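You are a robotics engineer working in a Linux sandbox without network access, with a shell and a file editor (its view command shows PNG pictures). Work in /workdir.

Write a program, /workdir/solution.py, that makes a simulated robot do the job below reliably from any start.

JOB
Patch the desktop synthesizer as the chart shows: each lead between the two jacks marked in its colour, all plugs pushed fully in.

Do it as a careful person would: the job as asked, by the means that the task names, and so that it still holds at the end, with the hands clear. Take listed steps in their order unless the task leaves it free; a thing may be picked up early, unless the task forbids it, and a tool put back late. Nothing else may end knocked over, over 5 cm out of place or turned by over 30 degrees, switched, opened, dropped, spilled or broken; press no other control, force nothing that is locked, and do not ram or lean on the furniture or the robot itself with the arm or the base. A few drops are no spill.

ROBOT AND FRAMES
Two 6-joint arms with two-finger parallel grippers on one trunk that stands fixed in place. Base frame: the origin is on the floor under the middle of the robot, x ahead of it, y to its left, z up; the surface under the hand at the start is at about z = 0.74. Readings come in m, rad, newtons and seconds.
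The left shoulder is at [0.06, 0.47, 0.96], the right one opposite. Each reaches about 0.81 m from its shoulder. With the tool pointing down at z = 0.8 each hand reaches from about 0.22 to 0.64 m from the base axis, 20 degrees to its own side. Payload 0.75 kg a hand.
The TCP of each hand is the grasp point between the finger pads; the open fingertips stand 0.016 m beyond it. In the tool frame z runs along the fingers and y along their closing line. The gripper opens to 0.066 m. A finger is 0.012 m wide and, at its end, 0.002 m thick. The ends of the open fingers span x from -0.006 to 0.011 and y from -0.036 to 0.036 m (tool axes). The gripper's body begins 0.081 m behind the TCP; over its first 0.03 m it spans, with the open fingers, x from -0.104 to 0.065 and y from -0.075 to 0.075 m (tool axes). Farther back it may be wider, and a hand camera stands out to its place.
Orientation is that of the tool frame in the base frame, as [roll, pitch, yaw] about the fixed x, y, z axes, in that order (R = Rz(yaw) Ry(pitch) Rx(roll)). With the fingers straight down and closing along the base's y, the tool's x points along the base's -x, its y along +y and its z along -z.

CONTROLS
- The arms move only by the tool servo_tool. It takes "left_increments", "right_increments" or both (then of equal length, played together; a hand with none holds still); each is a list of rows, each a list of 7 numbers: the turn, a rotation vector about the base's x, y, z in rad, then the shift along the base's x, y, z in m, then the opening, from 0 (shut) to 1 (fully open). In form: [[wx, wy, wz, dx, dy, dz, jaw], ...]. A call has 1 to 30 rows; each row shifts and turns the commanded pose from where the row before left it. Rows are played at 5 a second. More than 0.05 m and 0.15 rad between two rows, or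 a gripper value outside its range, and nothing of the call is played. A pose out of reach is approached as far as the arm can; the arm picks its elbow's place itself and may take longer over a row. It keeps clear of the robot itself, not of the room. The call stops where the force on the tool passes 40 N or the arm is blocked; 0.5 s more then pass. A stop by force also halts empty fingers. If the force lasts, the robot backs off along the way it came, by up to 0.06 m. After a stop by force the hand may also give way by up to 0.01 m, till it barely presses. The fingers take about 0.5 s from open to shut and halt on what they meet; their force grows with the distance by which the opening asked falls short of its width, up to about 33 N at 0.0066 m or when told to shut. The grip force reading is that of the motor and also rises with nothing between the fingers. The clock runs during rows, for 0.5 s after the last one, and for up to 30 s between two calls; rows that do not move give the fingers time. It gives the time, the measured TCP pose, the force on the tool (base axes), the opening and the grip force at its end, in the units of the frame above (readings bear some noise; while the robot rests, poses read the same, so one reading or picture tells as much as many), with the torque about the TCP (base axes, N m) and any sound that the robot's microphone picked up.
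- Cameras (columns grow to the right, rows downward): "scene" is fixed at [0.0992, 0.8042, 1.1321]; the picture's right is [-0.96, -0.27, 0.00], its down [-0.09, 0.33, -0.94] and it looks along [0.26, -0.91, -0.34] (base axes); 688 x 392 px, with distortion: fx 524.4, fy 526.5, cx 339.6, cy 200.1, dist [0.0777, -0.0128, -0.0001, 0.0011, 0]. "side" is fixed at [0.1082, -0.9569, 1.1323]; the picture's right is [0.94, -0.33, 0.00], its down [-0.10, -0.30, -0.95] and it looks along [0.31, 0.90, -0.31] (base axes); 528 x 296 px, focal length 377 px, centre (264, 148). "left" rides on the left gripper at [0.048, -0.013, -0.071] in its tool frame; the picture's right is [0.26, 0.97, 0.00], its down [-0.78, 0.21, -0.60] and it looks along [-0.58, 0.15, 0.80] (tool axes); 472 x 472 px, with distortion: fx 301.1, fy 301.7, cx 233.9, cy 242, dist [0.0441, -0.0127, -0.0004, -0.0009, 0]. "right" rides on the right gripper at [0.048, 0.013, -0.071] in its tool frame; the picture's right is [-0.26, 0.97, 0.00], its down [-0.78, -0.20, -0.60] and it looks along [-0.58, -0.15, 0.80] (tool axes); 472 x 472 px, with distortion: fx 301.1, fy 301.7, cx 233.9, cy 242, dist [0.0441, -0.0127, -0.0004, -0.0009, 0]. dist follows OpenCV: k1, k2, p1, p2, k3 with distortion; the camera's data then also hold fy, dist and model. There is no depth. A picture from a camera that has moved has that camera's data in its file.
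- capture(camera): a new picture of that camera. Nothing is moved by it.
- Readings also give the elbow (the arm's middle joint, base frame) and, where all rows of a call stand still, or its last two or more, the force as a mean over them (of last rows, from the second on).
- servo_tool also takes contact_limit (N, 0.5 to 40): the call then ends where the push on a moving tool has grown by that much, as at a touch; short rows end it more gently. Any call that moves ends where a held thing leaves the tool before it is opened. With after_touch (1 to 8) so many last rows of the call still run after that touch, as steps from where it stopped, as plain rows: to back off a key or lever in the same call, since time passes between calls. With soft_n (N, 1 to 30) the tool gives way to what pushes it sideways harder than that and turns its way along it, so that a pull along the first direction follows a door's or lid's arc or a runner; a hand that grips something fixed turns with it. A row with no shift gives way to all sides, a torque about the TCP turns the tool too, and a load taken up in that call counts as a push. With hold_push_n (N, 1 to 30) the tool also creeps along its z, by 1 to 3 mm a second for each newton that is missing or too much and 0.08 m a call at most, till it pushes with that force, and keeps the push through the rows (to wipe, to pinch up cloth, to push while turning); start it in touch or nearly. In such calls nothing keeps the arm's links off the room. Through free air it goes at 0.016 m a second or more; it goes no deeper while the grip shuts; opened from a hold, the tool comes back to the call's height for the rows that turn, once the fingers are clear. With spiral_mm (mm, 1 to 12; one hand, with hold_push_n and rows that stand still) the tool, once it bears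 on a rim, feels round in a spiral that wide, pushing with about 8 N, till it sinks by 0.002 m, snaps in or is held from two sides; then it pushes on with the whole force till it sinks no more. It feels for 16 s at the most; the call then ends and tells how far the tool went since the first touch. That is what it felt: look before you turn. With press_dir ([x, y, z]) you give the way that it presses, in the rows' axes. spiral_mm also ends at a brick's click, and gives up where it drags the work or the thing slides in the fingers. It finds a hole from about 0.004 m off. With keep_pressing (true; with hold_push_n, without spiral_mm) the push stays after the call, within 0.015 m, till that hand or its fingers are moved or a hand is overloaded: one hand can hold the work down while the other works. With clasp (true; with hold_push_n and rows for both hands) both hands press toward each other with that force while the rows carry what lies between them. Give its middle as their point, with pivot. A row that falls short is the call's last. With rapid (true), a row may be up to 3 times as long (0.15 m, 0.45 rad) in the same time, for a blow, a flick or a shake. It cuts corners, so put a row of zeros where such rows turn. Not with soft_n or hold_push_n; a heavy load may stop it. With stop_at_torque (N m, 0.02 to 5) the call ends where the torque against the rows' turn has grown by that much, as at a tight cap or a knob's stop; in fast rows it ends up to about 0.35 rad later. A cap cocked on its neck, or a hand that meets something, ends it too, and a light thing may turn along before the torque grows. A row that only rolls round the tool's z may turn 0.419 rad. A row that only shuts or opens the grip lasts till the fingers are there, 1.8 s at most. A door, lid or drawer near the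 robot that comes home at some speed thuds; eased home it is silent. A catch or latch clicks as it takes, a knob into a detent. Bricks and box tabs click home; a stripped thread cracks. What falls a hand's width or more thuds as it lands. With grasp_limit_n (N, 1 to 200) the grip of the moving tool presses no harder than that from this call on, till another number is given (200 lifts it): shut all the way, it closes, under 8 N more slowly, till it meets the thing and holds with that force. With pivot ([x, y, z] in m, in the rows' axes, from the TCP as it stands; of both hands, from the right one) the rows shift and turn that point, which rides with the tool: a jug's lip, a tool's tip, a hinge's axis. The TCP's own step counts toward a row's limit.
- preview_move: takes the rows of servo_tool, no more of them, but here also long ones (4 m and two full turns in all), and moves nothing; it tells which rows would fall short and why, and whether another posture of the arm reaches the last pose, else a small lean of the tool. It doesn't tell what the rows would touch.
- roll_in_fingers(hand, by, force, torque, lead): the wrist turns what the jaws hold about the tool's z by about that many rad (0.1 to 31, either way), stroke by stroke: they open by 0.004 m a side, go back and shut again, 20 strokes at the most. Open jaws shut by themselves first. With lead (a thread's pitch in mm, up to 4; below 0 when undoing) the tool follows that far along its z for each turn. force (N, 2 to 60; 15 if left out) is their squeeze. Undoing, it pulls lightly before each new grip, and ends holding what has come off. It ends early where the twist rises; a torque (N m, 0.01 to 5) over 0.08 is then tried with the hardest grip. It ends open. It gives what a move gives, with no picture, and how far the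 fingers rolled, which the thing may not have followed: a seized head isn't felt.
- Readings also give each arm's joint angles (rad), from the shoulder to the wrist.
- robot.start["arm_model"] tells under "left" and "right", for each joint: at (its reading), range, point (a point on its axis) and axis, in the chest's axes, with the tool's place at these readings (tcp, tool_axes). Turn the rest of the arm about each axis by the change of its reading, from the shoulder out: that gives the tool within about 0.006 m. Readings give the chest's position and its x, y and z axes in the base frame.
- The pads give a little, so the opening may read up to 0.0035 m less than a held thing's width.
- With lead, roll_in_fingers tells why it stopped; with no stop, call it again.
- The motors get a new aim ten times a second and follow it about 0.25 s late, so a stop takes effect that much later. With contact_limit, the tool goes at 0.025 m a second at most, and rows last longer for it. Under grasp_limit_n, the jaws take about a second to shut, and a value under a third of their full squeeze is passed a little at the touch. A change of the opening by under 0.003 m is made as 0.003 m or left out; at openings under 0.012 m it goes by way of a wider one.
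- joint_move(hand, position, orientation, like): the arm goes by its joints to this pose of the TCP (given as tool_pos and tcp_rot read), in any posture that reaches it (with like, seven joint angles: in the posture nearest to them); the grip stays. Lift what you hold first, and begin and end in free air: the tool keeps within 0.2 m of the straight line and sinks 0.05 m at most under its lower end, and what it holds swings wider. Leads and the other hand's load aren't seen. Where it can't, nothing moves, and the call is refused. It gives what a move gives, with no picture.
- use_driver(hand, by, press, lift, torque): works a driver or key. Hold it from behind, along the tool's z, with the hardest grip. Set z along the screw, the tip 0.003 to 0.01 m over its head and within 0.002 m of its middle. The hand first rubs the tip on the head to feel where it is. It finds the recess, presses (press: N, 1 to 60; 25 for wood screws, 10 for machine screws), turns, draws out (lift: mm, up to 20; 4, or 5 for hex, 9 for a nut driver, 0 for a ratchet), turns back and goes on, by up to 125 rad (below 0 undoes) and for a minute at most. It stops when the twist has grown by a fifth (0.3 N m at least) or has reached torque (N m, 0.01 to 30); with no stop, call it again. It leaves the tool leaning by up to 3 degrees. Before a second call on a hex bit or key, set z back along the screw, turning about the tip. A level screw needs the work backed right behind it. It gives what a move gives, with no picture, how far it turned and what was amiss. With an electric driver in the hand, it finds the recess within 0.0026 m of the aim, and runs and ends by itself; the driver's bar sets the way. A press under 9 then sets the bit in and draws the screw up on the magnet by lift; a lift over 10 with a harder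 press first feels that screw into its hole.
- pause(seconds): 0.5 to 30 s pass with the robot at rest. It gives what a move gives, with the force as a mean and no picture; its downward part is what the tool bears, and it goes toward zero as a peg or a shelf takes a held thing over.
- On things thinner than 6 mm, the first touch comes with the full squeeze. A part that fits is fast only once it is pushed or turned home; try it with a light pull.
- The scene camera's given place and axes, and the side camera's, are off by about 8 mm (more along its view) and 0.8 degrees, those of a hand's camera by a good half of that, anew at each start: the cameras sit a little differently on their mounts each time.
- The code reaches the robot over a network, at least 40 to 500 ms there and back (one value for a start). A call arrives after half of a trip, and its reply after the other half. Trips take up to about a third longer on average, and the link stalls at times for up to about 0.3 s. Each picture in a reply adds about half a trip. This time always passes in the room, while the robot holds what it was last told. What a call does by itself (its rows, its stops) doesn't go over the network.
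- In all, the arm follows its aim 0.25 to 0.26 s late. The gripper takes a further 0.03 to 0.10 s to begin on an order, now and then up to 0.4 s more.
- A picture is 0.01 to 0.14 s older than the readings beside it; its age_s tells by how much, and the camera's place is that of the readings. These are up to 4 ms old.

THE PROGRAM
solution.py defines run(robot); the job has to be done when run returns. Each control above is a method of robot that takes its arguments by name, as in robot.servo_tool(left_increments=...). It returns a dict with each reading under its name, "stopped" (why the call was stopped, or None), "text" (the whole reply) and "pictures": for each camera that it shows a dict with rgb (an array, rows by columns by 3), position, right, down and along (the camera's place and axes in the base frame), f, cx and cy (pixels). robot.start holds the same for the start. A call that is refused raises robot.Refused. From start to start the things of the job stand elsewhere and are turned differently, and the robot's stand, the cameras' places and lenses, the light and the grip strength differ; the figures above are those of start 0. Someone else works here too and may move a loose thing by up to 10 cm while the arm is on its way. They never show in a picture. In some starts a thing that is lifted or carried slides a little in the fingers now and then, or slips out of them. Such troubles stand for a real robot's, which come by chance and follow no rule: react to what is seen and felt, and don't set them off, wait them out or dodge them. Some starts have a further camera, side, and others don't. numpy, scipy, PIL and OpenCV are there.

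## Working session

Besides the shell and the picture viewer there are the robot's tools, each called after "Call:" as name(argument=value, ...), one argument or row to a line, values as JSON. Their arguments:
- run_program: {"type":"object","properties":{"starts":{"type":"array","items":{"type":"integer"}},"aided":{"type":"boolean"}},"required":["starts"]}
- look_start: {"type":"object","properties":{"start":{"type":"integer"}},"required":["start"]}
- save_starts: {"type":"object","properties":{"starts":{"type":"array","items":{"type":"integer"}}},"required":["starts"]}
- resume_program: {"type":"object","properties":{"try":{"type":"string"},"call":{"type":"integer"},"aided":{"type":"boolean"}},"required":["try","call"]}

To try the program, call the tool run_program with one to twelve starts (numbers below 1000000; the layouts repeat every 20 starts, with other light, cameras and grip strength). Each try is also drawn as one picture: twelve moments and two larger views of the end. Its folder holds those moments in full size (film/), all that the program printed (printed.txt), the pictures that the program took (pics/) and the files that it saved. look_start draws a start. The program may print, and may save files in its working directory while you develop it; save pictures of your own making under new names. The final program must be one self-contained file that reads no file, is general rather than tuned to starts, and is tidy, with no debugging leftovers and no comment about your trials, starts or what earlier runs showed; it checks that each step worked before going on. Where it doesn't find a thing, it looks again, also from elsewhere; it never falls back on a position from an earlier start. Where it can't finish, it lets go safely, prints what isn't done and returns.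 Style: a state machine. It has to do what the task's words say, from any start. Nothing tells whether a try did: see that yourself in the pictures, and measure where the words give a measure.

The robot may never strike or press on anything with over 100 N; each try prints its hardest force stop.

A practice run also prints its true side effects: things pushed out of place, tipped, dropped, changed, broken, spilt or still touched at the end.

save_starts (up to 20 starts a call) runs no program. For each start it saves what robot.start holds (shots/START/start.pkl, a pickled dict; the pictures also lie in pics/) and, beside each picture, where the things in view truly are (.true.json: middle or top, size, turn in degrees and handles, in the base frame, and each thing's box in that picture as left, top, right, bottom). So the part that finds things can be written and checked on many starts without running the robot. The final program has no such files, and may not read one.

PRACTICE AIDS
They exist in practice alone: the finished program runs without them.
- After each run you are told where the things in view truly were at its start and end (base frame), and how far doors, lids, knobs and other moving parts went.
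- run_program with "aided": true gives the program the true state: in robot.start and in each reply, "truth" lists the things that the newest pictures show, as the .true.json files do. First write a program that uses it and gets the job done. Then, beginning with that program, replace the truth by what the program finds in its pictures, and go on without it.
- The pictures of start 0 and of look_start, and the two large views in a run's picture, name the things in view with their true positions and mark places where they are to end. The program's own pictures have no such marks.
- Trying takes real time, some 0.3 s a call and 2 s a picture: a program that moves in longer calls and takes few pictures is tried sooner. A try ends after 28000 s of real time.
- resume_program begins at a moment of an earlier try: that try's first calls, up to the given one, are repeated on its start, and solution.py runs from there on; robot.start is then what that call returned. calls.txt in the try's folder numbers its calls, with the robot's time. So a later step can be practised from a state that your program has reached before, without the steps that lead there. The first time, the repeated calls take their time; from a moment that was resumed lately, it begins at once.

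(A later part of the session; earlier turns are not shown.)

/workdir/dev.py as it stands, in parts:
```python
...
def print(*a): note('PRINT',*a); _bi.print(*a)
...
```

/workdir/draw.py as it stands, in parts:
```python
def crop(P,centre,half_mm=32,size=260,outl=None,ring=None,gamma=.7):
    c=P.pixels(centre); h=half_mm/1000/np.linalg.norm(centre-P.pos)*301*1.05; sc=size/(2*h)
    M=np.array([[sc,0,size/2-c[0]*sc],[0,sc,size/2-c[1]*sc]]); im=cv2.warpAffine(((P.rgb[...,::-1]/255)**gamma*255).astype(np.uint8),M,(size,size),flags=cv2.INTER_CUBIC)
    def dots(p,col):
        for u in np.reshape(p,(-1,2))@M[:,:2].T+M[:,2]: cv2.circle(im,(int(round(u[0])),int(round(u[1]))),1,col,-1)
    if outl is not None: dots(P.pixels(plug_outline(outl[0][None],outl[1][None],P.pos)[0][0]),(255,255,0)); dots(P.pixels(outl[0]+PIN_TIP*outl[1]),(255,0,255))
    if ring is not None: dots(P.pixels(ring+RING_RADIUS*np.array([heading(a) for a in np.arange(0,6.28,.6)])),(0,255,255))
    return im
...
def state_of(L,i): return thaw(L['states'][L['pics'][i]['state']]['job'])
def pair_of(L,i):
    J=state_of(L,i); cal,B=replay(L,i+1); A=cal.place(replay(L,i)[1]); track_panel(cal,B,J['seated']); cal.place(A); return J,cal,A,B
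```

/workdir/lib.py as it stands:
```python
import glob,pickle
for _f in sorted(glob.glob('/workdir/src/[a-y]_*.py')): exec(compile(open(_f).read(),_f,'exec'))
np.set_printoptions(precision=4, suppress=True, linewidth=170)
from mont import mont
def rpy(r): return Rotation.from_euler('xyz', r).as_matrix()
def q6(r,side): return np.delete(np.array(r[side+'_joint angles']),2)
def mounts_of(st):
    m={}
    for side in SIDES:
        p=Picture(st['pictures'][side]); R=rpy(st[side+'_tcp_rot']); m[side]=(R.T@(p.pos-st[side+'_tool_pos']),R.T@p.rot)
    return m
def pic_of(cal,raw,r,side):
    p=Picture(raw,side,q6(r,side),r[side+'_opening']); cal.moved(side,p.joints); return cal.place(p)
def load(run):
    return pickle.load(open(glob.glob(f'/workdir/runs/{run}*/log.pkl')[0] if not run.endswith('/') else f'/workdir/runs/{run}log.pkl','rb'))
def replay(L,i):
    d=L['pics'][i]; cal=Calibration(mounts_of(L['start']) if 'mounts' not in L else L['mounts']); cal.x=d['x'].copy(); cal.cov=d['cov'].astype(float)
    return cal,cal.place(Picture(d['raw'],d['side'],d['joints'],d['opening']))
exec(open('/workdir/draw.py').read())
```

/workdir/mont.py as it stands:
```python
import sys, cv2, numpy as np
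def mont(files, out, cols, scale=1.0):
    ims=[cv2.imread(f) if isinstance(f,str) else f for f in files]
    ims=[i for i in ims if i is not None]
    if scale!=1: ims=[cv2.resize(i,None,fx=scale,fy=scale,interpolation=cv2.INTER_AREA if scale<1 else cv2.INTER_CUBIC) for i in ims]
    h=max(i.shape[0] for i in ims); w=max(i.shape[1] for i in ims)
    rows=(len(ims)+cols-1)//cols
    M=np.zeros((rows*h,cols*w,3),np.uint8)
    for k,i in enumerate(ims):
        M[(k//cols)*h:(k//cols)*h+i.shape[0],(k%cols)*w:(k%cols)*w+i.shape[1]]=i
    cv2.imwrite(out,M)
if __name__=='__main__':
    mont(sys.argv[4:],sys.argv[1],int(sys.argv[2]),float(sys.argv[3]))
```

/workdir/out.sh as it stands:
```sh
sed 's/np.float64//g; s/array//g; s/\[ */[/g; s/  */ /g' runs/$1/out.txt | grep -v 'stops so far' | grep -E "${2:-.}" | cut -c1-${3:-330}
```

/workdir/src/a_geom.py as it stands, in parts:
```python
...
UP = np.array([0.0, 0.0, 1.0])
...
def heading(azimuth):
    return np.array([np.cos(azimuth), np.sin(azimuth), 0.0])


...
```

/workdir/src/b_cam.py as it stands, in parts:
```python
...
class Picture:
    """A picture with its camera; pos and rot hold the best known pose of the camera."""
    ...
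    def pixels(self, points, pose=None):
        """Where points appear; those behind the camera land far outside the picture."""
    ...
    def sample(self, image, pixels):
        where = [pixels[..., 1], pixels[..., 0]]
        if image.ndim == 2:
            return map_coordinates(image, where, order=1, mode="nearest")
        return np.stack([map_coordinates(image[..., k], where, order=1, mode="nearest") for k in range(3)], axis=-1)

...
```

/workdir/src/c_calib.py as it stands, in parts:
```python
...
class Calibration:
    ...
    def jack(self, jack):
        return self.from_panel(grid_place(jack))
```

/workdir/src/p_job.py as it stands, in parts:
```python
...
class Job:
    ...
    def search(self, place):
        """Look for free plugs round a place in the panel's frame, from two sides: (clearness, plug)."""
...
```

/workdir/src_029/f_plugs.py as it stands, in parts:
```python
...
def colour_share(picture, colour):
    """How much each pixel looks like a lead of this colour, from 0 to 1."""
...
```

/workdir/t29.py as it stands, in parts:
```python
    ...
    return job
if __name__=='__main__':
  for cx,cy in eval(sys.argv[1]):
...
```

```bash
cd /workdir; python3 summ.py 030; for r in runs/030_*; do echo $r; sh out.sh ${r#runs/} 'FAULT|anel was|PANEL' 110; done
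```

```text
030_start60 | wh51#3 l <<33 p12 PRINT FAULT shift 0 [ 0.0198 -0.0775 -0.1354]>> c O O c O O O 10N! s-0.4 | wh32#26 lbar-1.25 O O 11N! s-0.2 | gr31#41 l 11N! s0.0 | gr21#52 l 11N! s-0.2 | re11#63 l 11N! s0.8 | re01#74 ltw0.12 9N! s-0.3 | ye41#85 r <<403 p121 PRINT FAULT shift 6 [-0.0192  0.0351  0.0259]>> L L w u 14N! s-0.4 | ye02#104 rpin-1.57 O 10N! s-0.4 | or52#117 r <<532 p163 PRINT FAULT shift 8 [ 0.002  -0.0118  0.0162]>> cwu u L 7N! s-0.5 | or42#129 r cwu 14N! s-0.3 | bl30#143 r 11N! s-0.4 | bl12#154 rpin1.57 O 10N! s-0.2 INSPECT s0.3 s0.3 s2.2 s0.0 s0.2 s-0.1 s0.4 s-0.1 s2.4 s0.0 s-0.2 s-0.1 || END 12 t 1231.2 real 2728 

030_start61 | re01#3 l 9N! s1.3 | re11#14 l 10N! s1.3 | ye41#25 r <<107 p33 PRINT FAULT shift 2 [-0.0119  0.0012  0.0167]>> L 9N! s-0.3 | ye02#37 rpin1.57 O 10N! s1.5 | bl30#50 r <<213 p65 PRINT FAULT shift 4 [-0.018   0.0357 -0.0757]>> cwu 22N! s-0.3 | bl12#64 rpin1.85 O 8N! s0.5 | gr31#77 l 18N! s0.3 | gr21#88 ltw0.12 L 11N! s0.3 | wh32#100 l <<428 p128 PRINT FAULT shift 8 [-0.0356 -0.0717  0.0976]>> cwu 11N! s1.7 | wh51#114 lpin1.85 O O cwu w u L 11N! s-0.4 | or52#131 r 8N! s1.8 | or42#142 r cwu SWEEP u SWEEP u L 10N! s0.1 INSPECT s-0.0 s0.0 s0.9 s0.2 s-0.2 s-0.0 s0.3 s-0.0 s0.9 s0.5 s2.4 s-0.1 || END 12 t 1216.7 real 2582 

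030_start63 | re01#3 l <<31 p11 PRINT FAULT shift 0 [-0.0796  0.0083  0.0114]>> cwu 11N! s-0.3 | re11#17 l 9N! s1.4 | ye41#28 r 14N! s-0.1 | ye02#39 rpin1.57 O 9N! s-0.3 | bl30#52 r L L 13N! s0.9 | bl12#65 rtw-0.24 <<261 p78 PRINT FAULT shift 5 [-0.013  -0.0378 -0.0298]>> cwu 10N! s-0.2 | gr21#79 l 12N! s-0.2 | gr31#90 ltw0.12 L L 14N! s2.5 | wh51#103 l <<402 p117 PRINT FAULT shift 8 [-0.0016  0.0119  0.0231]>> 10N! s-0.6 | wh32#114 ltw0.24 cwu SWEEP u L 10N! s-0.3 | or52#127 r 25N! s0.2 | or42#138 r 14N! s-0.6 INSPECT s0.2 s0.1 s0.2 s0.2 s0.0 s0.3 s-0.2 s2.7 s0.4 s0.3 s0.3 s0.0 || END 12 t 955.9 real 2206 

030_start64 | re01#3 l 11N! s-0.2 | re11#14 l 16N! s1.1 | ye41#25 r <<110 p33 PRINT FAULT shift 2 [-0.0787  0.0145 -0.0426]>> cwu 16N! s0.1 | ye02#39 rpin1.57 O 8N! s-0.2 | bl30#52 r 14N! s1.2 | bl12#63 rtw-0.12 <<253 p74 PRINT FAULT shift 5 [-0.0056  0.0106  0.0234]>> L 11N! s0.3 | gr31#75 l 11N! s0.9 | gr21#86 lpin1.57 O 8N! s0.3 | wh32#99 l 10N! s-0.3 | wh51#110 lpin1.85 O <<457 p135 STOP stopped in row 3 (right hand): the force on the tool passed its limit at 42 N (the readings are from afte>> <<457 p135 the right hand was held back: stopped in row 3 (right hand): the force on the tool passed its l>> LAY O <<477 p141 PRINT FAULT shift 9 [-0.0256 -0.0307 -0.0298]>> cwu 9N! s-0.6 | or52#130 r 10N! s-0.3 | or42#141 r 12N! s-0.4 INSPECT s0.3 s1.1 s-0.0 s-0.1 s-0.3 s-0.5 s-0.1 s-0.3 s0.4 s0.2 s1.2 s-0.3 || END 12 t 1017.2 real 2163 

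030_start66 | re01#3 l L 10N! s-0.3 | re11#15 l 10N! s-0.3 | ye41#26 r <<118 p35 PRINT FAULT shift 2 [ 0.0071 -0.0394 -0.0524]>> cwu 9N! s0.0 | ye02#40 rpin1.85 O 8N! s-0.2 | bl30#53 r <<229 p71 PRINT FAULT shift 4 [-0.0112  0.0044  0.0236]>> c w <<242 p79 the jacks are not where they were>> LAY F r 11N! s0.4 | bl12#73 rtw-0.12 12N! s0.5 | gr31#84 l 10N! s-0.0 | gr21#95 ltw0.24 L 10N! s-0.1 | wh32#107 l cwu SWEEP u L 11N! s0.0 | wh51#120 lpin1.85 O c w <<549 p169 the white plug could not be seen over its jack>> LAY F r L L w u L L NOSNAP s-0.1 <<650 p199 the white plug did not stay in its jack>> F r 10N! s-0.0 | or42#161 r 12N! s0.2 | or52#172 rtw-0.12 <<755 p229 PRINT FAULT shift 11 [0.0643 0.0476 0.0459]>> cwu SWEEP u SWEEP u L NOSNAP DRAW_OUT c w <<837 p251 the orange plug could not be seen over its jack>> LAY <<843 p251 STOP stopped in row 3 (right hand): the force on the tool passed its limit at 49 N (the readings are from afte>> <<843 p251 the right hand was held back: stopped in row 3 (right hand): the force on the tool passed its l>> LAY F rpin-1.85 O 12N! s1.3 INSPECT s-0.1 s0.2 s0.8 s-0.0 s0.1 s0.0 s0.0 s-0.0 s1.6 s1.0 s-0.0 s1.0 || END 12 t 1896.7 real 4240 

030_start73 | re01#3 l 10N! s-0.1 | re11#14 l 10N! s-0.2 | ye41#25 r <<112 p34 PRINT FAULT shift 2 [ 0.0263 -0.0301  0.0568]>> cwu 13N! s-0.2 | ye02#39 rpin1.85 O <<164 p49 STOP stopped in row 22 (right hand): the held thing left the tool; the commanded pose is now the measured one>> <<164 p49 the right hand was held back: stopped in row 22 (right hand): the held thing left the tool; the>> F rpin1.57 O 10N! s-0.2 | bl30#59 r 11N! s0.4 | bl12#70 rpin1.85 O 11N! s-0.2 | gr21#83 lpin1.85 O <<360 p108 PRINT FAULT shift 6 [ 0.0021 -0.0118 -0.0157]>> cwu w u L 11N! s-0.0 | gr31#98 lpin1.85 O cwu w u L 12N! s0.3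 | wh32#113 lpin1.85 O <<501 p159 PRINT FAULT shift 8 [ 0.0587  0.0543 -0.0068]>> cwu L 12N! s1.5 | wh51#130 lpin1.57 O cwu w u L 15N! s0.3 | or52#145 r 19N! s0.2 | or42#156 r 10N! s0.0 INSPECT s0.3 s0.0 s0.3 s0.1 s-0.2 s0.0 s-0.0 s-0.1 s0.1 s0.2 s-0.2 s-0.2 || END 12 t 1199.3 real 2639 

030_start75 | re01#3 l <<35 p12 PRINT FAULT shift 0 [-0.0246 -0.0316  0.0443]>> cwu 11N! s-0.2 | re11#17 l 16N! s-0.1 | bl30#28 r 11N! s1.1 | bl12#39 rtw-0.12 10N! s-0.5 | gr21#50 l 12N! s-0.1 | gr31#61 ltw0.12 11N! s1.5 | wh51#72 l <<293 p84 PRINT FAULT shift 6 [-0.046  -0.0654 -0.1077]>> cwu u 10N! s-0.3 | wh32#87 <<373 p112 no free white plug was found>> F <<394 p121 the white plug can't be gripped where it lies>> F <<402 p124 the white plug can't be gripped where it lies>> F <<410 p127 the white plug can't be gripped where it lies>> F <<418 p130 the white plug can't be gripped where it lies>> | ye41#111 r 15N! s-0.4 | ye02#122 rpin1.85 O <<491 p151 PRINT FAULT shift 8 [-0.0093 -0.0076  0.0062]>> cwu w u L 8N! s0.4 | or52#137 r L 9N! s-0.5 | or42#149 r 13N! s-0.7 INSPECT s0.0 s2.4 s0.0 s-0.0 s0.0 s0.0 s0.8 s1.0 s0.0 s0.5 s-0.0 <<629 p197 PRINT Not done: no white plug is in the jack of column 4, row 3.>> || END 11 t 1196.8 real 2293 

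030_start78 | re01#3 l 10N! s-0.2 | re11#14 l 12N! s-0.1 | ye41#25 r <<107 p33 PRINT FAULT shift 2 [-0.062  -0.0506  0.0793]>> cwu 8N! s-0.4 | ye02#39 rpin1.57 O 9N! s-0.1 | bl30#52 r <<206 p65 PRINT FAULT shift 4 [-0.0046 -0.0397  0.064 ]>> cwu L 10N! s1.4 | bl12#67 rtw-0.12 10N! s0.3 | gr31#78 l 10N! s0.1 | gr21#89 ltw0.12 10N! s-0.2 | wh32#100 l L 10N! s0.0 | wh51#112 lpin1.85 O cwu w u L 16N! s0.3 | or52#127 r 9N! s-0.3 | or42#138 r <<538 p163 PRINT FAULT shift 11 [-0.0104 -0.006   0.0077]>> 8N! s0.2 INSPECT s0.3 s2.5 s1.2 s0.3 s0.6 s0.1 s2.4 s0.4 s1.2 s0.6 s0.5 s0.1 || END 12 t 931.5 real 1979 

runs/030_start60
[33 p12] PRINT FAULT shift 0 [0.0198 -0.0775 -0.1354]
[33 p12] panel was [0.3543 -0.0692 0.7915 0.0271]
[74 p26] PANEL shifted [0.3529 -0.0697 0.7915 0.0317]
[403 p121] PRINT FAULT shift 6 [-0.0192 0.0351 0.0259]
[403 p121] panel was [0.3544 -0.069 0.7915 0.0262]
[436 p133] PANEL shifted [0.3536 -0.068 0.7915 0.0321]
[532 p163] PRINT FAULT shift 8 [0.002 -0.0118 0.0162]
[532 p163] panel was [0.354 -0.0681 0.7914 0.0248]
[540 p166] PANEL shifted [0.362 -0.0706 0.7914 -0.039 ]
runs/030_start61
[107 p33] PRINT FAULT shift 2 [-0.0119 0.0012 0.0167]
[107 p33] panel was [0.454 -0.0256 0.7915 0.0124]
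[111 p34] PANEL shifted [0.4549 -0.0248 0.7915 0.0091]
[213 p65] PRINT FAULT shift 4 [-0.018 0.0357 -0.0757]
[213 p65] panel was [0.4546 -0.0256 0.7916 0.0113]
[220 p69] PANEL shifted [0.455 -0.0269 0.7916 0.0157]
[428 p128] PRINT FAULT shift 8 [-0.0356 -0.0717 0.0976]
[428 p128] panel was [0.4546 -0.0256 0.7916 0.01 ]
[431 p129] PANEL shifted [0.4539 -0.0251 0.7916 0.0276]
runs/030_start63
[31 p11] PRINT FAULT shift 0 [-0.0796 0.0083 0.0114]
[31 p11] panel was [0.403 0.0266 0.7915 0.0106]
[35 p12] PANEL shifted [0.4043 0.0249 0.7915 0.022 ]
[261 p78] PRINT FAULT shift 5 [-0.013 -0.0378 -0.0298]
[261 p78] panel was [0.4029 0.028 0.7915 0.0152]
[265 p79] PANEL shifted [0.4021 0.0274 0.7915 0.0054]
[402 p117] PRINT FAULT shift 8 [-0.0016 0.0119 0.0231]
[402 p117] panel was [0.4031 0.0274 0.7914 0.0144]
[406 p119] PANEL shifted [0.4075 0.0284 0.7914 -0.0226]
runs/030_start64
[110 p33] PRINT FAULT shift 2 [-0.0787 0.0145 -0.0426]
[110 p33] panel was [0.4615 -0.0239 0.7914 -0.0172]
[114 p34] PANEL shifted [0.4633 -0.0236 0.7914 -0.0197]
[253 p74] PRINT FAULT shift 5 [-0.0056 0.0106 0.0234]
[253 p74] panel was [0.4611 -0.0232 0.7915 -0.0163]
[257 p75] PANEL shifted [0.4615 -0.0232 0.7915 -0.0129]
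[477 p141] PRINT FAULT shift 9 [-0.0256 -0.0307 -0.0298]
[477 p141] panel was [0.4612 -0.0233 0.7916 -0.0152]
[481 p143] PANEL shifted [0.454 -0.0217 0.7916 0.035 ]
runs/030_start66
[118 p35] PRINT FAULT shift 2 [0.0071 -0.0394 -0.0524]
[118 p35] panel was [0.4627 -0.0188 0.7915 0.0018]
[129 p41] PANEL shifted [0.459 -0.0181 0.7915 0.0093]
[229 p71] PRINT FAULT shift 4 [-0.0112 0.0044 0.0236]
[229 p71] panel was [0.4631 -0.0188 0.7917 0.0021]
[254 p80] PANEL shifted [0.4638 -0.0201 0.7917 0.0057]
[755 p229] PRINT FAULT shift 11 [0.0643 0.0476 0.0459]
[755 p229] panel was [0.4625 -0.019 0.7916 0.0014]
[871 p258] PANEL shifted [0.4619 -0.0207 0.7916 -0.0327]
runs/030_start73
[112 p34] PRINT FAULT shift 2 [0.0263 -0.0301 0.0568]
[112 p34] panel was [0.5037 -0.0866 0.7915 0.0042]
[120 p38] PANEL shifted [0.503 -0.0868 0.7915 0.0011]
[360 p108] PRINT FAULT shift 6 [0.0021 -0.0118 -0.0157]
[360 p108] panel was [0.5035 -0.087 0.7916 0.0042]
[364 p110] PANEL shifted [0.5007 -0.0907 0.7916 -0.0715]
[501 p159] PRINT FAULT shift 8 [0.0587 0.0543 -0.0068]
[501 p159] panel was [0.5033 -0.0871 0.7916 0.0042]
[505 p161] PANEL shifted [0.5016 -0.0871 0.7916 0.0173]
runs/030_start75
[35 p12] PRINT FAULT shift 0 [-0.0246 -0.0316 0.0443]
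[35 p12] panel was [0.4574 0.0312 0.7915 0.0044]
[42 p15] PANEL shifted [0.4559 0.0317 0.7915 -0.0113]
[293 p84] PRINT FAULT shift 6 [-0.046 -0.0654 -0.1077]
[293 p84] panel was [0.458 0.0304 0.7917 0.0033]
[302 p88] PANEL shifted [0.4565 0.028 0.7917 -0.0045]
[491 p151] PRINT FAULT shift 8 [-0.0093 -0.0076 0.0062]
[491 p151] panel was [0.458 0.031 0.7916 0.0051]
[494 p152] PANEL shifted [0.4582 0.0319 0.7916 0.0113]
runs/030_start78
[107 p33] PRINT FAULT shift 2 [-0.062 -0.0506 0.0793]
[107 p33] panel was [0.4487 -0.0254 0.7916 0.0025]
[111 p34] PANEL shifted [0.4505 -0.026 0.7916 0.0018]
[206 p65] PRINT FAULT shift 4 [-0.0046 -0.0397 0.064 ]
[206 p65] panel was [0.4493 -0.0255 0.7918 -0.0005]
[210 p67] PANEL shifted [0.4483 -0.0262 0.7918 0.0035]
[538 p163] PRINT FAULT shift 11 [-0.0104 -0.006 0.0077]
[538 p163] panel was [0.4498 -0.0254 0.7918 0.0016]
[542 p164] PANEL shifted [0.4513 -0.0259 0.7918 -0.0107]
```

```bash
cd /workdir && cat > t75.py <<'EOF'
import sys
from lib import *
L=load(sys.argv[1]+'/'); place=np.array(eval(sys.argv[3])); last=None
for i,d in enumerate(L['pics']):
    T=[t for t in d['truth'] or [] if t['name']==sys.argv[2]+' patch plug']
    if not T: continue
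    t=min(T,key=lambda t:np.linalg.norm(np.array(t['centre'])-place)); s=(tuple(t['centre']),t.get('tilt'))
    if np.linalg.norm(np.array(t['centre'])-place)<float(sys.argv[4]) and s!=last: print(i,d['call'],d['tag'],d['side'],state_of(L,i)['jack'],s); last=s
EOF
python3 t75.py 030_start61 green '[0.458,-0.05,0.805]' 0.01; echo; python3 t75.py 030_start63 green '[0.399,-0.002,0.803]' 0.01; sh out.sh 030_start61 'standing|aligned' | tail -22; sh out.sh 030_start63 . 260 | sed -n '/green (3, 1)/,/#10[3-9] find/p' | tail -22
```

```text
106 348 land left (3, 1) ((0.458, -0.05, 0.808), 1)
107 349 land right (3, 1) ((0.458, -0.05, 0.807), 1)
108 362 check left (3, 1) ((0.457, -0.05, 0.804), 2)
137 462 check left (3, 2) ((0.457, -0.05, 0.804), 1)
164 534 land right (5, 1) ((0.458, -0.05, 0.804), 1)
190 622 line_up right (4, 2) ((0.458, -0.05, 0.805), 1)
192 629 land right (4, 2) ((0.458, -0.05, 0.804), 1)
194 638 check right (4, 2) ((0.458, -0.05, 0.805), 1)

111 380 land left (3, 1) ((0.4, -0.002, 0.808), 2)
113 389 check left (3, 1) ((0.4, -0.002, 0.803), 2)
118 405 watch left (5, 1) ((0.399, -0.002, 0.803), 1)
137 479 check left (3, 2) ((0.399, -0.002, 0.803), 0)
142 497 watch right (5, 2) ((0.399, -0.002, 0.803), 1)
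146 509 land right (5, 2) ((0.399, -0.002, 0.803), 0)
[464 p138] standing (3, 2) 1.7 [50 66] T[0.416, -0.05, 0.801] 0
[545 p167] standing (5, 1) -0.4 [72 39] T[0.459, -0.154, 0.801] 1
[581 p178] standing (5, 2) 1.8 [63 27] T[0.417, -0.154, 0.802] 1
[640 p195] standing (4, 2) 0.1 [52 27] T[0.416, -0.102, 0.801] 1
[655 p201] aligned 1 [45 18 0 44 34 41 28 34 17 0 0 0]
[655 p201] aligned 1 [38 46 13 40 33 44 30 38 45 22 37 44]
[655 p201] aligned 1 [0 42 30 0 33 17 27 38 49 41 44 51]
[655 p201] aligned 0 [0 0 32 0 16 0 32 53 53 61 45 44]
[655 p201] aligned 1 [31 31 32 43 26 51 38 34 49 27 31 50]
[655 p201] aligned 1 [49 52 46 57 31 49 25 45 56 0 0 16]
[655 p201] standing (0, 1) -0.0 [43 43 0 0 32 53] T[0.457, 0.106, 0.801] 0
[655 p201] standing (1, 1) 0.0 [17 46 41 0 30 54] T[0.457, 0.054, 0.801] 0
[655 p201] standing (4, 1) 0.9 [0 13 35 37 41 48] T[0.458, -0.102, 0.801] 0
[655 p201] standing (0, 2) 0.2 [43 43 0 0 43 57] T[0.415, 0.106, 0.801] 0
[655 p201] standing (3, 0) -0.2 [34 33 32 19 26 33] 
[655 p201] standing (1, 2) -0.0 [41 46 18 0 51 51] 
[655 p201] standing (3, 1) 0.3 [30 30 27 32 44 24] T[0.458, -0.05, 0.805] 1
[655 p201] standing (2, 1) -0.0 [34 38 38 53 34 45] T[0.458, 0.002, 0.801] 0
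[655 p201] standing (3, 2) 0.9 [17 41 52 61 63 63] T[0.416, -0.051, 0.801] 1
[655 p201] standing (5, 1) 0.5 [0 22 43 62 38 0] T[0.459, -0.154, 0.801] 1
[655 p201] standing (5, 2) 2.4 [0 45 44 48 48 0] T[0.417, -0.154, 0.802] 0
[655 p201] standing (4, 2) -0.1 [0 52 48 49 51 27] T[0.416, -0.102, 0.801] 1
[349 p102] #94 watch az-0.2
[352 p104] meas 1+2- [[42, 40]] 2 tip [-1.2 3.6 13.6] tilt [-4.6 1.4] held 53.7 [-3.1 -1.3 0.1] T6/5
[352 p104] #95 line_up az-0.2
[353 p104] settle [2.3 -0.7 0.1]
[354 p104] settle [-0.3 -0.7 0.8]
[356 p106] meas 0-1- [[36, 36], [36, 36]] 4 tip [0.3 -0.9 3.8] tilt [0.6 -0.3] held 53.2 [-3.1 -1.4 0.1] T2/1
[356 p106] #96 land 
[363 p108] meas 1+1- [[29, 41], [29, 40]] 6 tip [2. 0.4 -0.8] tilt [0.1 -0.4] held 53.2 [-3.1 -1.4 0.1] T2/0
[364 p108] push -1.1/2(0.2,-0.2) -0.2/3(1.0,0.5) -0.2/4(1.1,0.5) 0.7/5(2.0,0.5) 0.7/7(2.0,0.5)
[364 p108] #97 land 
[370 p110] meas 1+1- [[31, 40], [32, 39]] 6 tip [-0.8 -0.3 1.3] tilt [0.1 0. ] held 53.4 [-3. -1.4 0.1] T2/0
[371 p110] push -1.2/2(-0.1,0.6) -1.2/4(0.2,-0.0) -1.1/5(0.3,-0.1) -1.1/6(0.3,0.0)
[371 p110] #98 land 
[381 p112] meas 0-1- [[27, 42], [29, 33]] 6 tip [2.2 0.2 -6. ] tilt [0.3 -0.3] held 53.1 [-3. -1.5 0.1] T2/0
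[381 p112] push -0.5/2(1.2,-0.2) 0.0/3(1.6,0.4) 0.2/4(1.7,0.5) 0.5/5(2.0,0.7) 1.5/6(2.4,0.8) 2.5/7(2.1,0.9) 3.5/8(2.1,0.7) 6.0/8(2.2,0.6)
[381 p112] #99 press 
[385 p112] TEXT ['heard: snap']
[386 p112] push 7.5/9(2.1,0.6) 7.9/11(2.1,0.6) 8.4/13(2.0,0.5) 11.3/14(1.7,0.7)!
[386 p112] #100 release 
[388 p112] #101 check 
[391 p114] standing (3, 1) 2.5 [39 33] T[0.4, -0.002, 0.803] 2
[392 p114] #103 find white (5, 1) left az-0.5 t652
```

```bash
cd /workdir && cat > t76.py <<'EOF'
from lib import *
for run in sorted(glob.glob('runs/02[3569]_*')+glob.glob('runs/030_*')):
    out=open(run+'/out.txt').read().split('\n'); import re
    for l in out:
        m=re.search(r'standing (\(\d, \d\)) (\S+) (\[.*?\]) T\[.*, (\S+)\]',l)
        if m and (float(m[4])>0.8025 or float(m[2])>2.5): print(run[5:],l[:110])
EOF
python3 t76.py | head -60; cat > t77.py <<'EOF'
from lib import *
ims=[]
for run,idx in(('030_start61/',(104,105,106,107,108,109,196,197,199,200)),('030_start63/',(105,106,111,112,113,114,-5,-4,-2,-1))):
    L=load(run)
    for i in idx:
        cal,P=replay(L,i); ims.append(crop(P,cal.jack((3,1))+0.008*UP,26,230))
mont(ims,'v/a.png',5,1)
EOF
python3 t77.py
```

```text
026_start40 [57 p19]   standing (5, 1) 8.0 [40 74] T[0.352, -0.202, 0.808] 2
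026_start40 [398 p112]   standing (4, 1) 7.5 [37 30] T[0.351, -0.151, 0.808] 3
026_start43 [54 p19]   standing (0, 1) 0.2 [16 -5] T[0.366, 0.139, 0.814] 19
026_start45 [54 p19]   standing (0, 1) 7.6 [54 37] T[0.453, 0.098, 0.808] 0
026_start45 [390 p116]   standing (3, 1) 6.5 [40 27] T[0.455, -0.058, 0.808] 1
026_start45 [919 p303]   standing (3, 2) 4.5 [26 -6] T[0.382, -0.033, 0.793] 17
026_start45 [983 p324]   standing (3, 2) 10.1 [6 0] T[0.393, -0.058, 0.798] 34
026_start53 [77 p26]   standing (0, 1) 7.5 [58 51] T[0.504, 0.045, 0.808] 1
026_start53 [552 p163]   standing (2, 1) 8.5 [55 11] T[0.504, -0.06, 0.81] 3
026_start55 [57 p20]   standing (0, 1) 7.3 [56 49] T[0.461, 0.159, 0.807] 1
026_start55 [443 p131]   standing (5, 1) 8.0 [44 63] T[0.461, -0.101, 0.807] 1
026_start58 [57 p19]   standing (0, 1) 6.7 [59 36] T[0.453, 0.105, 0.808] 1
026_start58 [484 p139]   standing (3, 1) 8.7 [26 34] T[0.453, -0.051, 0.808] 2
029_start61 [1121 p326]   standing (3, 1) 6.3 [41 11] T[0.458, -0.05, 0.807] 1
029_start61 [1566 p474]   standing (3, 1) 2.6 [36 25 27 18 10 38] T[0.459, -0.049, 0.801] 0
029_start63 [1461 p416]   standing (3, 2) 7.8 [63  9] T[0.359, -0.003, 0.807] 1
029_start73 [972 p281]   standing (5, 2) 7.3 [55 -1] T[0.465, -0.216, 0.808] 2
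029_start73 [1076 p314]   standing (1, 1) 8.9 [13 25 11  0  7 23] T[0.504, -0.007, 0.801] 0
029_start73 [1096 p322]   standing (1, 1) 8.3 [-2 28 10  0 16 26] T[0.504, -0.007, 0.801] 0
029_start73 [1116 p330]   standing (1, 1) 8.6 [12 27  6  0 15 22] T[0.504, -0.007, 0.801] 0
029_start75 [709 p204]   standing (4, 1) 8.2 [54 13] T[0.461, -0.049, 0.808] 1
029_start75 [1140 p343]   standing (4, 2) 12.3 [32  9] T[0.419, -0.049, 0.801] 0
029_start75 [1155 p349]   standing (4, 1) 3.0 [ 0  0 37 29 40 42] T[0.461, -0.049, 0.801] 1
029_start78 [1111 p323]   standing (5, 1) 9.2 [49 37] T[0.455, -0.154, 0.808] 2
030_start61 [364 p109]   standing (3, 1) 0.3 [39 21] T[0.457, -0.05, 0.804] 2
030_start61 [655 p201]   standing (3, 1) 0.3 [30 30 27 32 44 24] T[0.458, -0.05, 0.805] 1
030_start63 [391 p114]   standing (3, 1) 2.5 [39 33] T[0.4, -0.002, 0.803] 2
030_start63 [577 p166]   standing (3, 1) 2.7 [21 30 31 24 39 25] T[0.399, -0.002, 0.803] 0
030_start66 [650 p199]   standing (5, 1) -0.1 [18 11] T[0.422, -0.158, 0.81] 39
```

View /workdir/v/a.png

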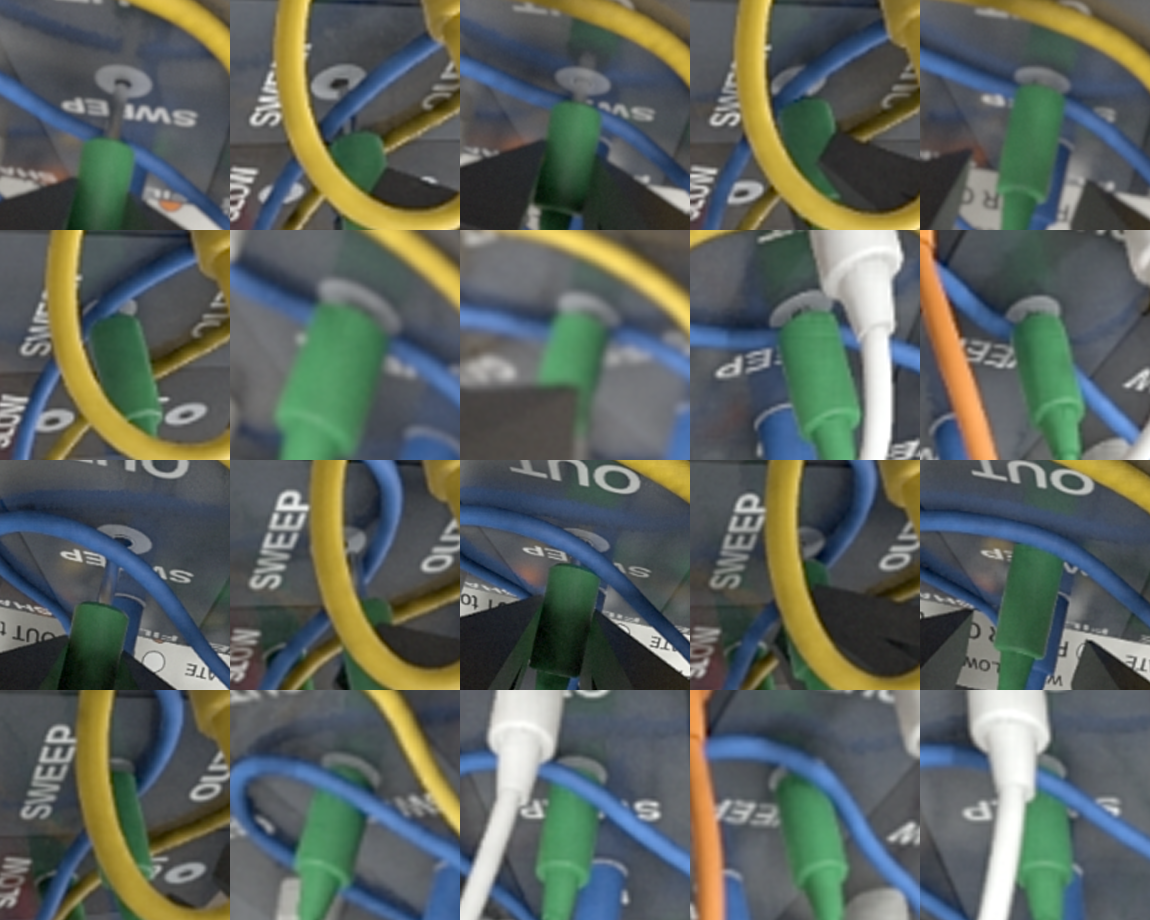

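```bash
cd /workdir && cat > t78.py <<'EOF'
import glob,re,numpy as np
rows=[]
for run in sorted(glob.glob('runs/02[348]_*')+glob.glob('runs/030_*')):
    out=open(run+'/out.txt').read().split('\n'); tip=None; land=None; st=''; pr=None
    for l in out:
        m=re.search(r'#\d+ (\w+)',l)
        if m: st=m[1]
        m=re.search(r'meas .*tip \[\s*(\S+)\s+(\S+)\s+(\S+?)\s*\]',l)
        if m and st=='land': tip=float(m[3])
        if ' push ' in l:
            S=re.findall(r'(-?[\d.]+)/(-?\d+)\(',l)
            if st=='land': land=float(S[-1][0])
            if st=='press': pr=S,('!' in l)
        m=re.search(r'standing (\(\d, \d\)) (\S+) (\[.*?\])( T\[.*, (\S+)\])?',l)
        if m and st=='check' and pr:
            S,sn=pr; rows.append((run[5:],m[1],-tip+float(S[-1][0])-land,float(S[-1][0]),float(S[-1][1]),float(S[-2][0]) if len(S)>1 else land,float(m[2]),m[5],sn,' '.join(a+'/'+b for a,b in S))); pr=None
print(len(rows)); A=np.array([r[2:7] for r in rows]); np.set_printoptions(precision=1,suppress=True)
for k,n in enumerate(('tipdepth','depth','force','before','standing')): print(n,np.percentile(A[:,k],[0,1,5,25,50,75,95,99,100]))
for r in sorted(rows,key=lambda r:r[2])[:25]: print(r[0],r[1],'%.1f'%r[2],*r[6:])
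for r in rows:
    if r[0] in('030_start61','030_start63') and r[1]=='(3, 1)': print(r)
EOF
python3 t78.py
```

```text
240
tipdepth [11.3 12.  12.7 13.3 13.7 14.1 15.4 20.1 30.6]
depth [11.3 12.1 12.8 13.3 13.7 14.2 15.3 16.9 30.4]
force [ 7.   7.   8.   9.  11.  12.  18.  21.6 24. ]
before [ 8.2  8.4  8.8  9.2  9.7 10.1 10.8 11.9 15.8]
standing [-1.  -0.8 -0.5 -0.3 -0.1  0.3  1.4  1.9  2.5]
030_start63 (3, 1) 11.3 2.5 0.803 True 7.5/9 7.9/11 8.4/13 11.3/14
028_start60 (4, 2) 11.9 -0.3 None True 8.3/8 9.2/10 12.0/11
028_start61 (1, 2) 12.0 -0.4 None True 7.6/4 8.7/6 9.0/8 9.4/9 12.1/10
028_start66 (0, 2) 12.1 -0.2 None True 7.9/6 8.4/9 12.1/9
028_start67 (3, 2) 12.2 -0.1 None True 7.7/7 8.7/8 8.9/11 9.2/13 13.5/13
030_start60 (0, 2) 12.4 -0.4 0.802 True 7.9/7 9.1/9 12.5/10
030_start63 (1, 1) 12.6 1.4 0.801 True 8.0/6 8.9/8 12.7/9
030_start66 (4, 1) 12.6 0.0 0.801 True 7.9/7 8.9/9 12.7/9
028_start63 (0, 2) 12.6 -0.1 None True 7.7/6 8.2/10 12.6/9
028_start64 (0, 1) 12.6 -0.2 None True 8.4/7 9.2/9 12.6/9
030_start66 (2, 1) 12.6 -0.1 0.801 True 8.7/7 9.0/8 9.3/10 12.7/10
028_start60 (4, 1) 12.7 0.2 None True 7.5/6 8.9/9 12.6/9
030_start63 (0, 2) 12.7 -0.3 0.801 True 7.8/6 9.0/9 12.8/9
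030_start63 (5, 1) 12.7 -0.6 0.801 True 7.2/6 7.5/8 8.2/9 8.5/10 12.7/10
030_start75 (0, 2) 12.8 0.4 0.801 True 8.1/5 9.1/8 12.9/8
028_start67 (0, 2) 12.8 0.0 None True 7.9/6 9.2/9 13.1/9
028_start61 (0, 1) 12.9 -0.1 None True 8.3/7 9.1/9 13.4/9
028_start63 (2, 1) 12.9 -0.4 None True 7.3/8 8.1/10 9.0/12 12.9/12
028_start67 (4, 2) 12.9 -0.0 None True 7.1/5 7.8/7 8.7/9 13.0/9
030_start61 (5, 2) 12.9 1.8 0.802 True 8.1/5 9.4/7 12.8/8
030_start63 (3, 2) 12.9 -0.3 0.801 True 7.3/6 8.1/8 8.7/10 13.1/9
028_start64 (4, 1) 12.9 0.8 None True 8.0/7 8.9/9 12.9/9
028_start60 (3, 2) 12.9 1.9 None True 7.6/6 8.8/8 9.3/11 13.1/11
030_start60 (0, 1) 12.9 -0.3 0.802 True 8.4/6 9.0/9 12.9/9
030_start60 (5, 2) 12.9 -0.5 0.802 True 8.8/7 12.8/7
('030_start61', '(3, 1)', 13.2, 13.4, 18.0, 12.5, 0.3, '0.804', True, '8.3/7 9.0/8 9.6/10 9.8/11 11.6/12 11.8/14 12.1/15 12.5/17 13.4/18')
('030_start63', '(3, 1)', 11.3, 11.3, 14.0, 8.4, 2.5, '0.803', True, '7.5/9 7.9/11 8.4/13 11.3/14')
```

```bash
cd /workdir && cat > t79.py <<'EOF'
from lib import *
import re
cases=[]
for run in sorted(glob.glob('runs/02[8]_*')+glob.glob('runs/030_*')+glob.glob('runs/026_*')+glob.glob('runs/029_*')):
    L=load(run[5:]+'/'); pics=L['pics']
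    for i,d in enumerate(pics[:-1]):
        if d['tag']=='check' and pics[i+1]['tag']=='check' and pics[i+1]['state']==d['state']:
            J,cal,A,B=pair_of(L,i); ring=cal.jack(J['jack']); col=J['patch'][J['jack']]
            if '029' in run and len(J['seated'])>5: continue
            T=[t for t in pics[i+1]['truth'] or [] if t['name']==col+' patch plug' and np.linalg.norm(np.array(t['centre'])-ring)<0.025]
            h=(T[0]['centre'][2]-0.8012)*1000 if T else (0 if '028' in run else None)
            if h is None: continue
            if J['seated'].get(J['jack']) is None: continue
            cases.append(dict(run=run[5:],i=i,jack=J['jack'],col=col,h=h,ring=ring,raw=[(p['raw'],p['side'],p['joints'],p['opening']) for p in pics[i:i+2]],pose=[(P.pos,P.rot,P.mount) for P in(A,B)]))
pickle.dump(cases,open('/tmp/checks.pkl','wb')); print(len(cases),Counter(round(c['h']) for c in cases))
EOF
python3 t79.py; cat > t80.py <<'EOF'
from lib import *
cases=pickle.load(open('/tmp/checks.pkl','rb'))
def pics(c):
    out=[]
    for r,(pos,rot,mount) in zip(c['raw'],c['pose']):
        P=Picture(*r); P.pos,P.rot,P.mount=pos,rot,mount; out.append(P)
    return out
if __name__=='__main__':
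    sel=[c for c in cases if c['run']=='028_start62']+[c for c in cases if 1.5<c['h']<9][-6:]+[c for c in cases if c['col']=='white' and c['h']<1.5][3:9]
    ims=[]
    for c in sel:
        for P in pics(c):
            im=crop(P,c['ring']+0.006*UP,20,150); cv2.putText(im,'%.0f'%c['h'],(3,14),0,.5,(255,0,255),1); ims.append(im)
    mont(ims,'v/a.png',8,1)
EOF
python3 t80.py
```

```text
308 Counter({0: 287, 1: 8, 7: 7, 6: 2, -3: 1, 9: 1, 3: 1, 2: 1})
```

View /workdir/v/a.png

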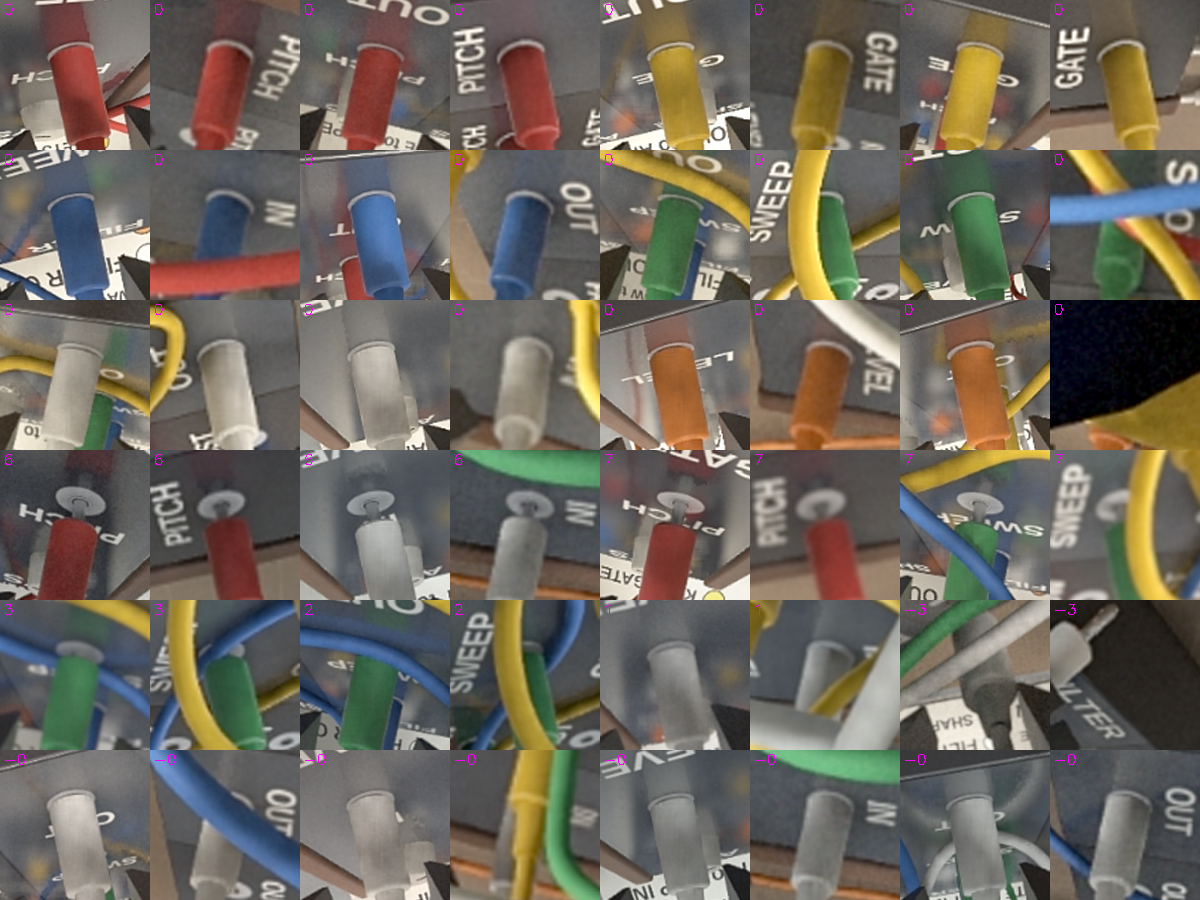

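```bash
cd /workdir && cat > t81.py <<'EOF'
from lib import *
import sys
cases=[]
for run in sorted(glob.glob('runs/028_*')+glob.glob('runs/030_*')):
    L=load(run[5:]+'/'); pics=L['pics']; S=L['states']
    for i,d in enumerate(pics[:-1]):
        if d['tag'] in('line_up','land') and pics[i+1]['state']==d['state'] and pics[i-1]['state']!=d['state']:
            J,cal,A,B=pair_of(L,i); nxt=S[d['state']+1]['name']
            cases.append(dict(run=run[5:],i=i,tag=d['tag'],next=nxt,jack=J['jack'],col=J['patch'][J['jack']],ring=cal.jack(J['jack']),seated=J['seated'],raw=[(p['raw'],p['side'],p['joints'],p['opening']) for p in pics[i:i+2]],pose=[(P.pos,P.rot,P.mount) for P in(A,B)]))
pickle.dump(cases,open('/tmp/hovers.pkl','wb')); print(len(cases))
EOF
python3 t81.py; cat > t82.py <<'EOF'
from lib import *
cases=pickle.load(open('/tmp/hovers.pkl','rb'))
def pics(c):
    out=[]
    for r,(pos,rot,mount) in zip(c['raw'],c['pose']):
        P=Picture(*r); P.pos,P.rot,P.mount=pos,rot,mount; out.append(P)
    return out
if __name__=='__main__':
  circle=np.array([heading(a) for a in np.linspace(0,2*np.pi,48,endpoint=False)]); offsets=np.vstack([r*circle for r in(0.004,0.006,0.0078)])
  for c in cases:
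    if not(c['tag']=='line_up' and c['next'] in('land','sweep') or c['next']=='press'): continue
    P=pics(c); out=[]
    for col in set(c['seated'].values())-{c['col']}:
        sh=[colour_share(p,col) for p in P]
        n=[int((np.min([p.sample(s,p.pixels(c['ring']+offsets+h*UP)) for p,s in zip(P,sh)],axis=0)>0.5).sum()) for h in np.arange(0.002,0.0141,0.002)]
        if max(n)>=4 and col!='white': out.append((col,n))
    if out: print(c['run'],c['i'],c['tag'],c['next'],c['jack'],*out)
EOF
python3 t82.py
```

```text
566
028_start61 118 line_up sweep (3, 2) ('yellow', [20, 9, 0, 0, 0, 0, 0])
028_start62 183 line_up land (4, 2) ('yellow', [7, 3, 15, 35, 46, 18, 0])
028_start62 185 land press (4, 2) ('yellow', [0, 0, 0, 0, 2, 4, 10])
028_start63 92 land press (2, 1) ('yellow', [0, 0, 0, 0, 4, 1, 0])
028_start63 123 line_up land (3, 2) ('yellow', [6, 3, 0, 0, 0, 0, 0])
028_start65 130 line_up sweep (3, 2) ('yellow', [15, 18, 4, 0, 0, 0, 0])
028_start66 118 line_up land (2, 1) ('yellow', [0, 0, 0, 0, 1, 4, 7])
028_start66 120 land press (2, 1) ('yellow', [0, 0, 0, 0, 2, 7, 8])
028_start66 129 line_up sweep (3, 2) ('yellow', [28, 13, 0, 0, 0, 0, 0])
028_start67 125 line_up sweep (3, 2) ('yellow', [29, 18, 0, 0, 0, 0, 0])
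028_start68 108 line_up land (2, 1) ('yellow', [0, 0, 0, 0, 4, 4, 0])
028_start68 119 line_up sweep (3, 2) ('yellow', [12, 0, 0, 0, 3, 3, 0])
028_start68 174 line_up land (4, 2) ('yellow', [0, 4, 4, 7, 0, 1, 0])
028_start69 129 line_up sweep (3, 2) ('yellow', [33, 11, 0, 4, 0, 0, 0])
028_start70 106 line_up land (2, 1) ('yellow', [0, 0, 0, 2, 7, 13, 27])
028_start70 108 land press (2, 1) ('yellow', [9, 18, 29, 36, 31, 24, 12])
028_start70 120 line_up land (2, 1) ('yellow', [3, 9, 16, 24, 34, 33, 26])
028_start70 122 land press (2, 1) ('yellow', [11, 18, 29, 35, 29, 19, 6])
028_start70 142 line_up sweep (3, 2) ('yellow', [13, 0, 0, 0, 0, 0, 0])
030_start60 194 land press (3, 0) ('green', [0, 0, 0, 0, 0, 4, 7])
030_start61 104 line_up land (3, 1) ('blue', [0, 0, 0, 6, 29, 18, 0])
030_start61 106 land press (3, 1) ('blue', [14, 22, 5, 0, 0, 0, 0])
030_start61 133 line_up land (3, 2) ('yellow', [7, 5, 0, 0, 0, 0, 0])
030_start63 105 line_up land (3, 1) ('blue', [2, 19, 31, 15, 9, 1, 0])
030_start63 111 land press (3, 1) ('blue', [14, 26, 2, 0, 0, 0, 0])
030_start63 131 line_up sweep (3, 2) ('yellow', [24, 13, 5, 3, 0, 0, 0])
030_start64 66 line_up land (3, 0) ('yellow', [0, 0, 0, 0, 0, 0, 12])
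030_start64 68 land press (3, 0) ('yellow', [0, 0, 11, 54, 116, 75, 14])
030_start66 132 line_up land (2, 1) ('yellow', [0, 0, 1, 5, 10, 16, 11])
030_start66 136 land press (2, 1) ('yellow', [0, 0, 0, 2, 6, 13, 4])
030_start66 145 line_up sweep (3, 2) ('yellow', [40, 24, 0, 0, 0, 0, 0])
030_start66 236 line_up sweep (5, 2) ('yellow', [60, 47, 28, 5, 1, 0, 0])
030_start66 238 line_up sweep (5, 2) ('yellow', [70, 54, 19, 1, 0, 0, 0])
030_start66 240 line_up land (5, 2) ('yellow', [0, 0, 0, 0, 0, 1, 7])
030_start66 242 land press (5, 2) ('yellow', [45, 52, 47, 32, 38, 36, 20])
030_start73 121 land press (2, 1) ('yellow', [0, 0, 0, 0, 3, 13, 7])
```

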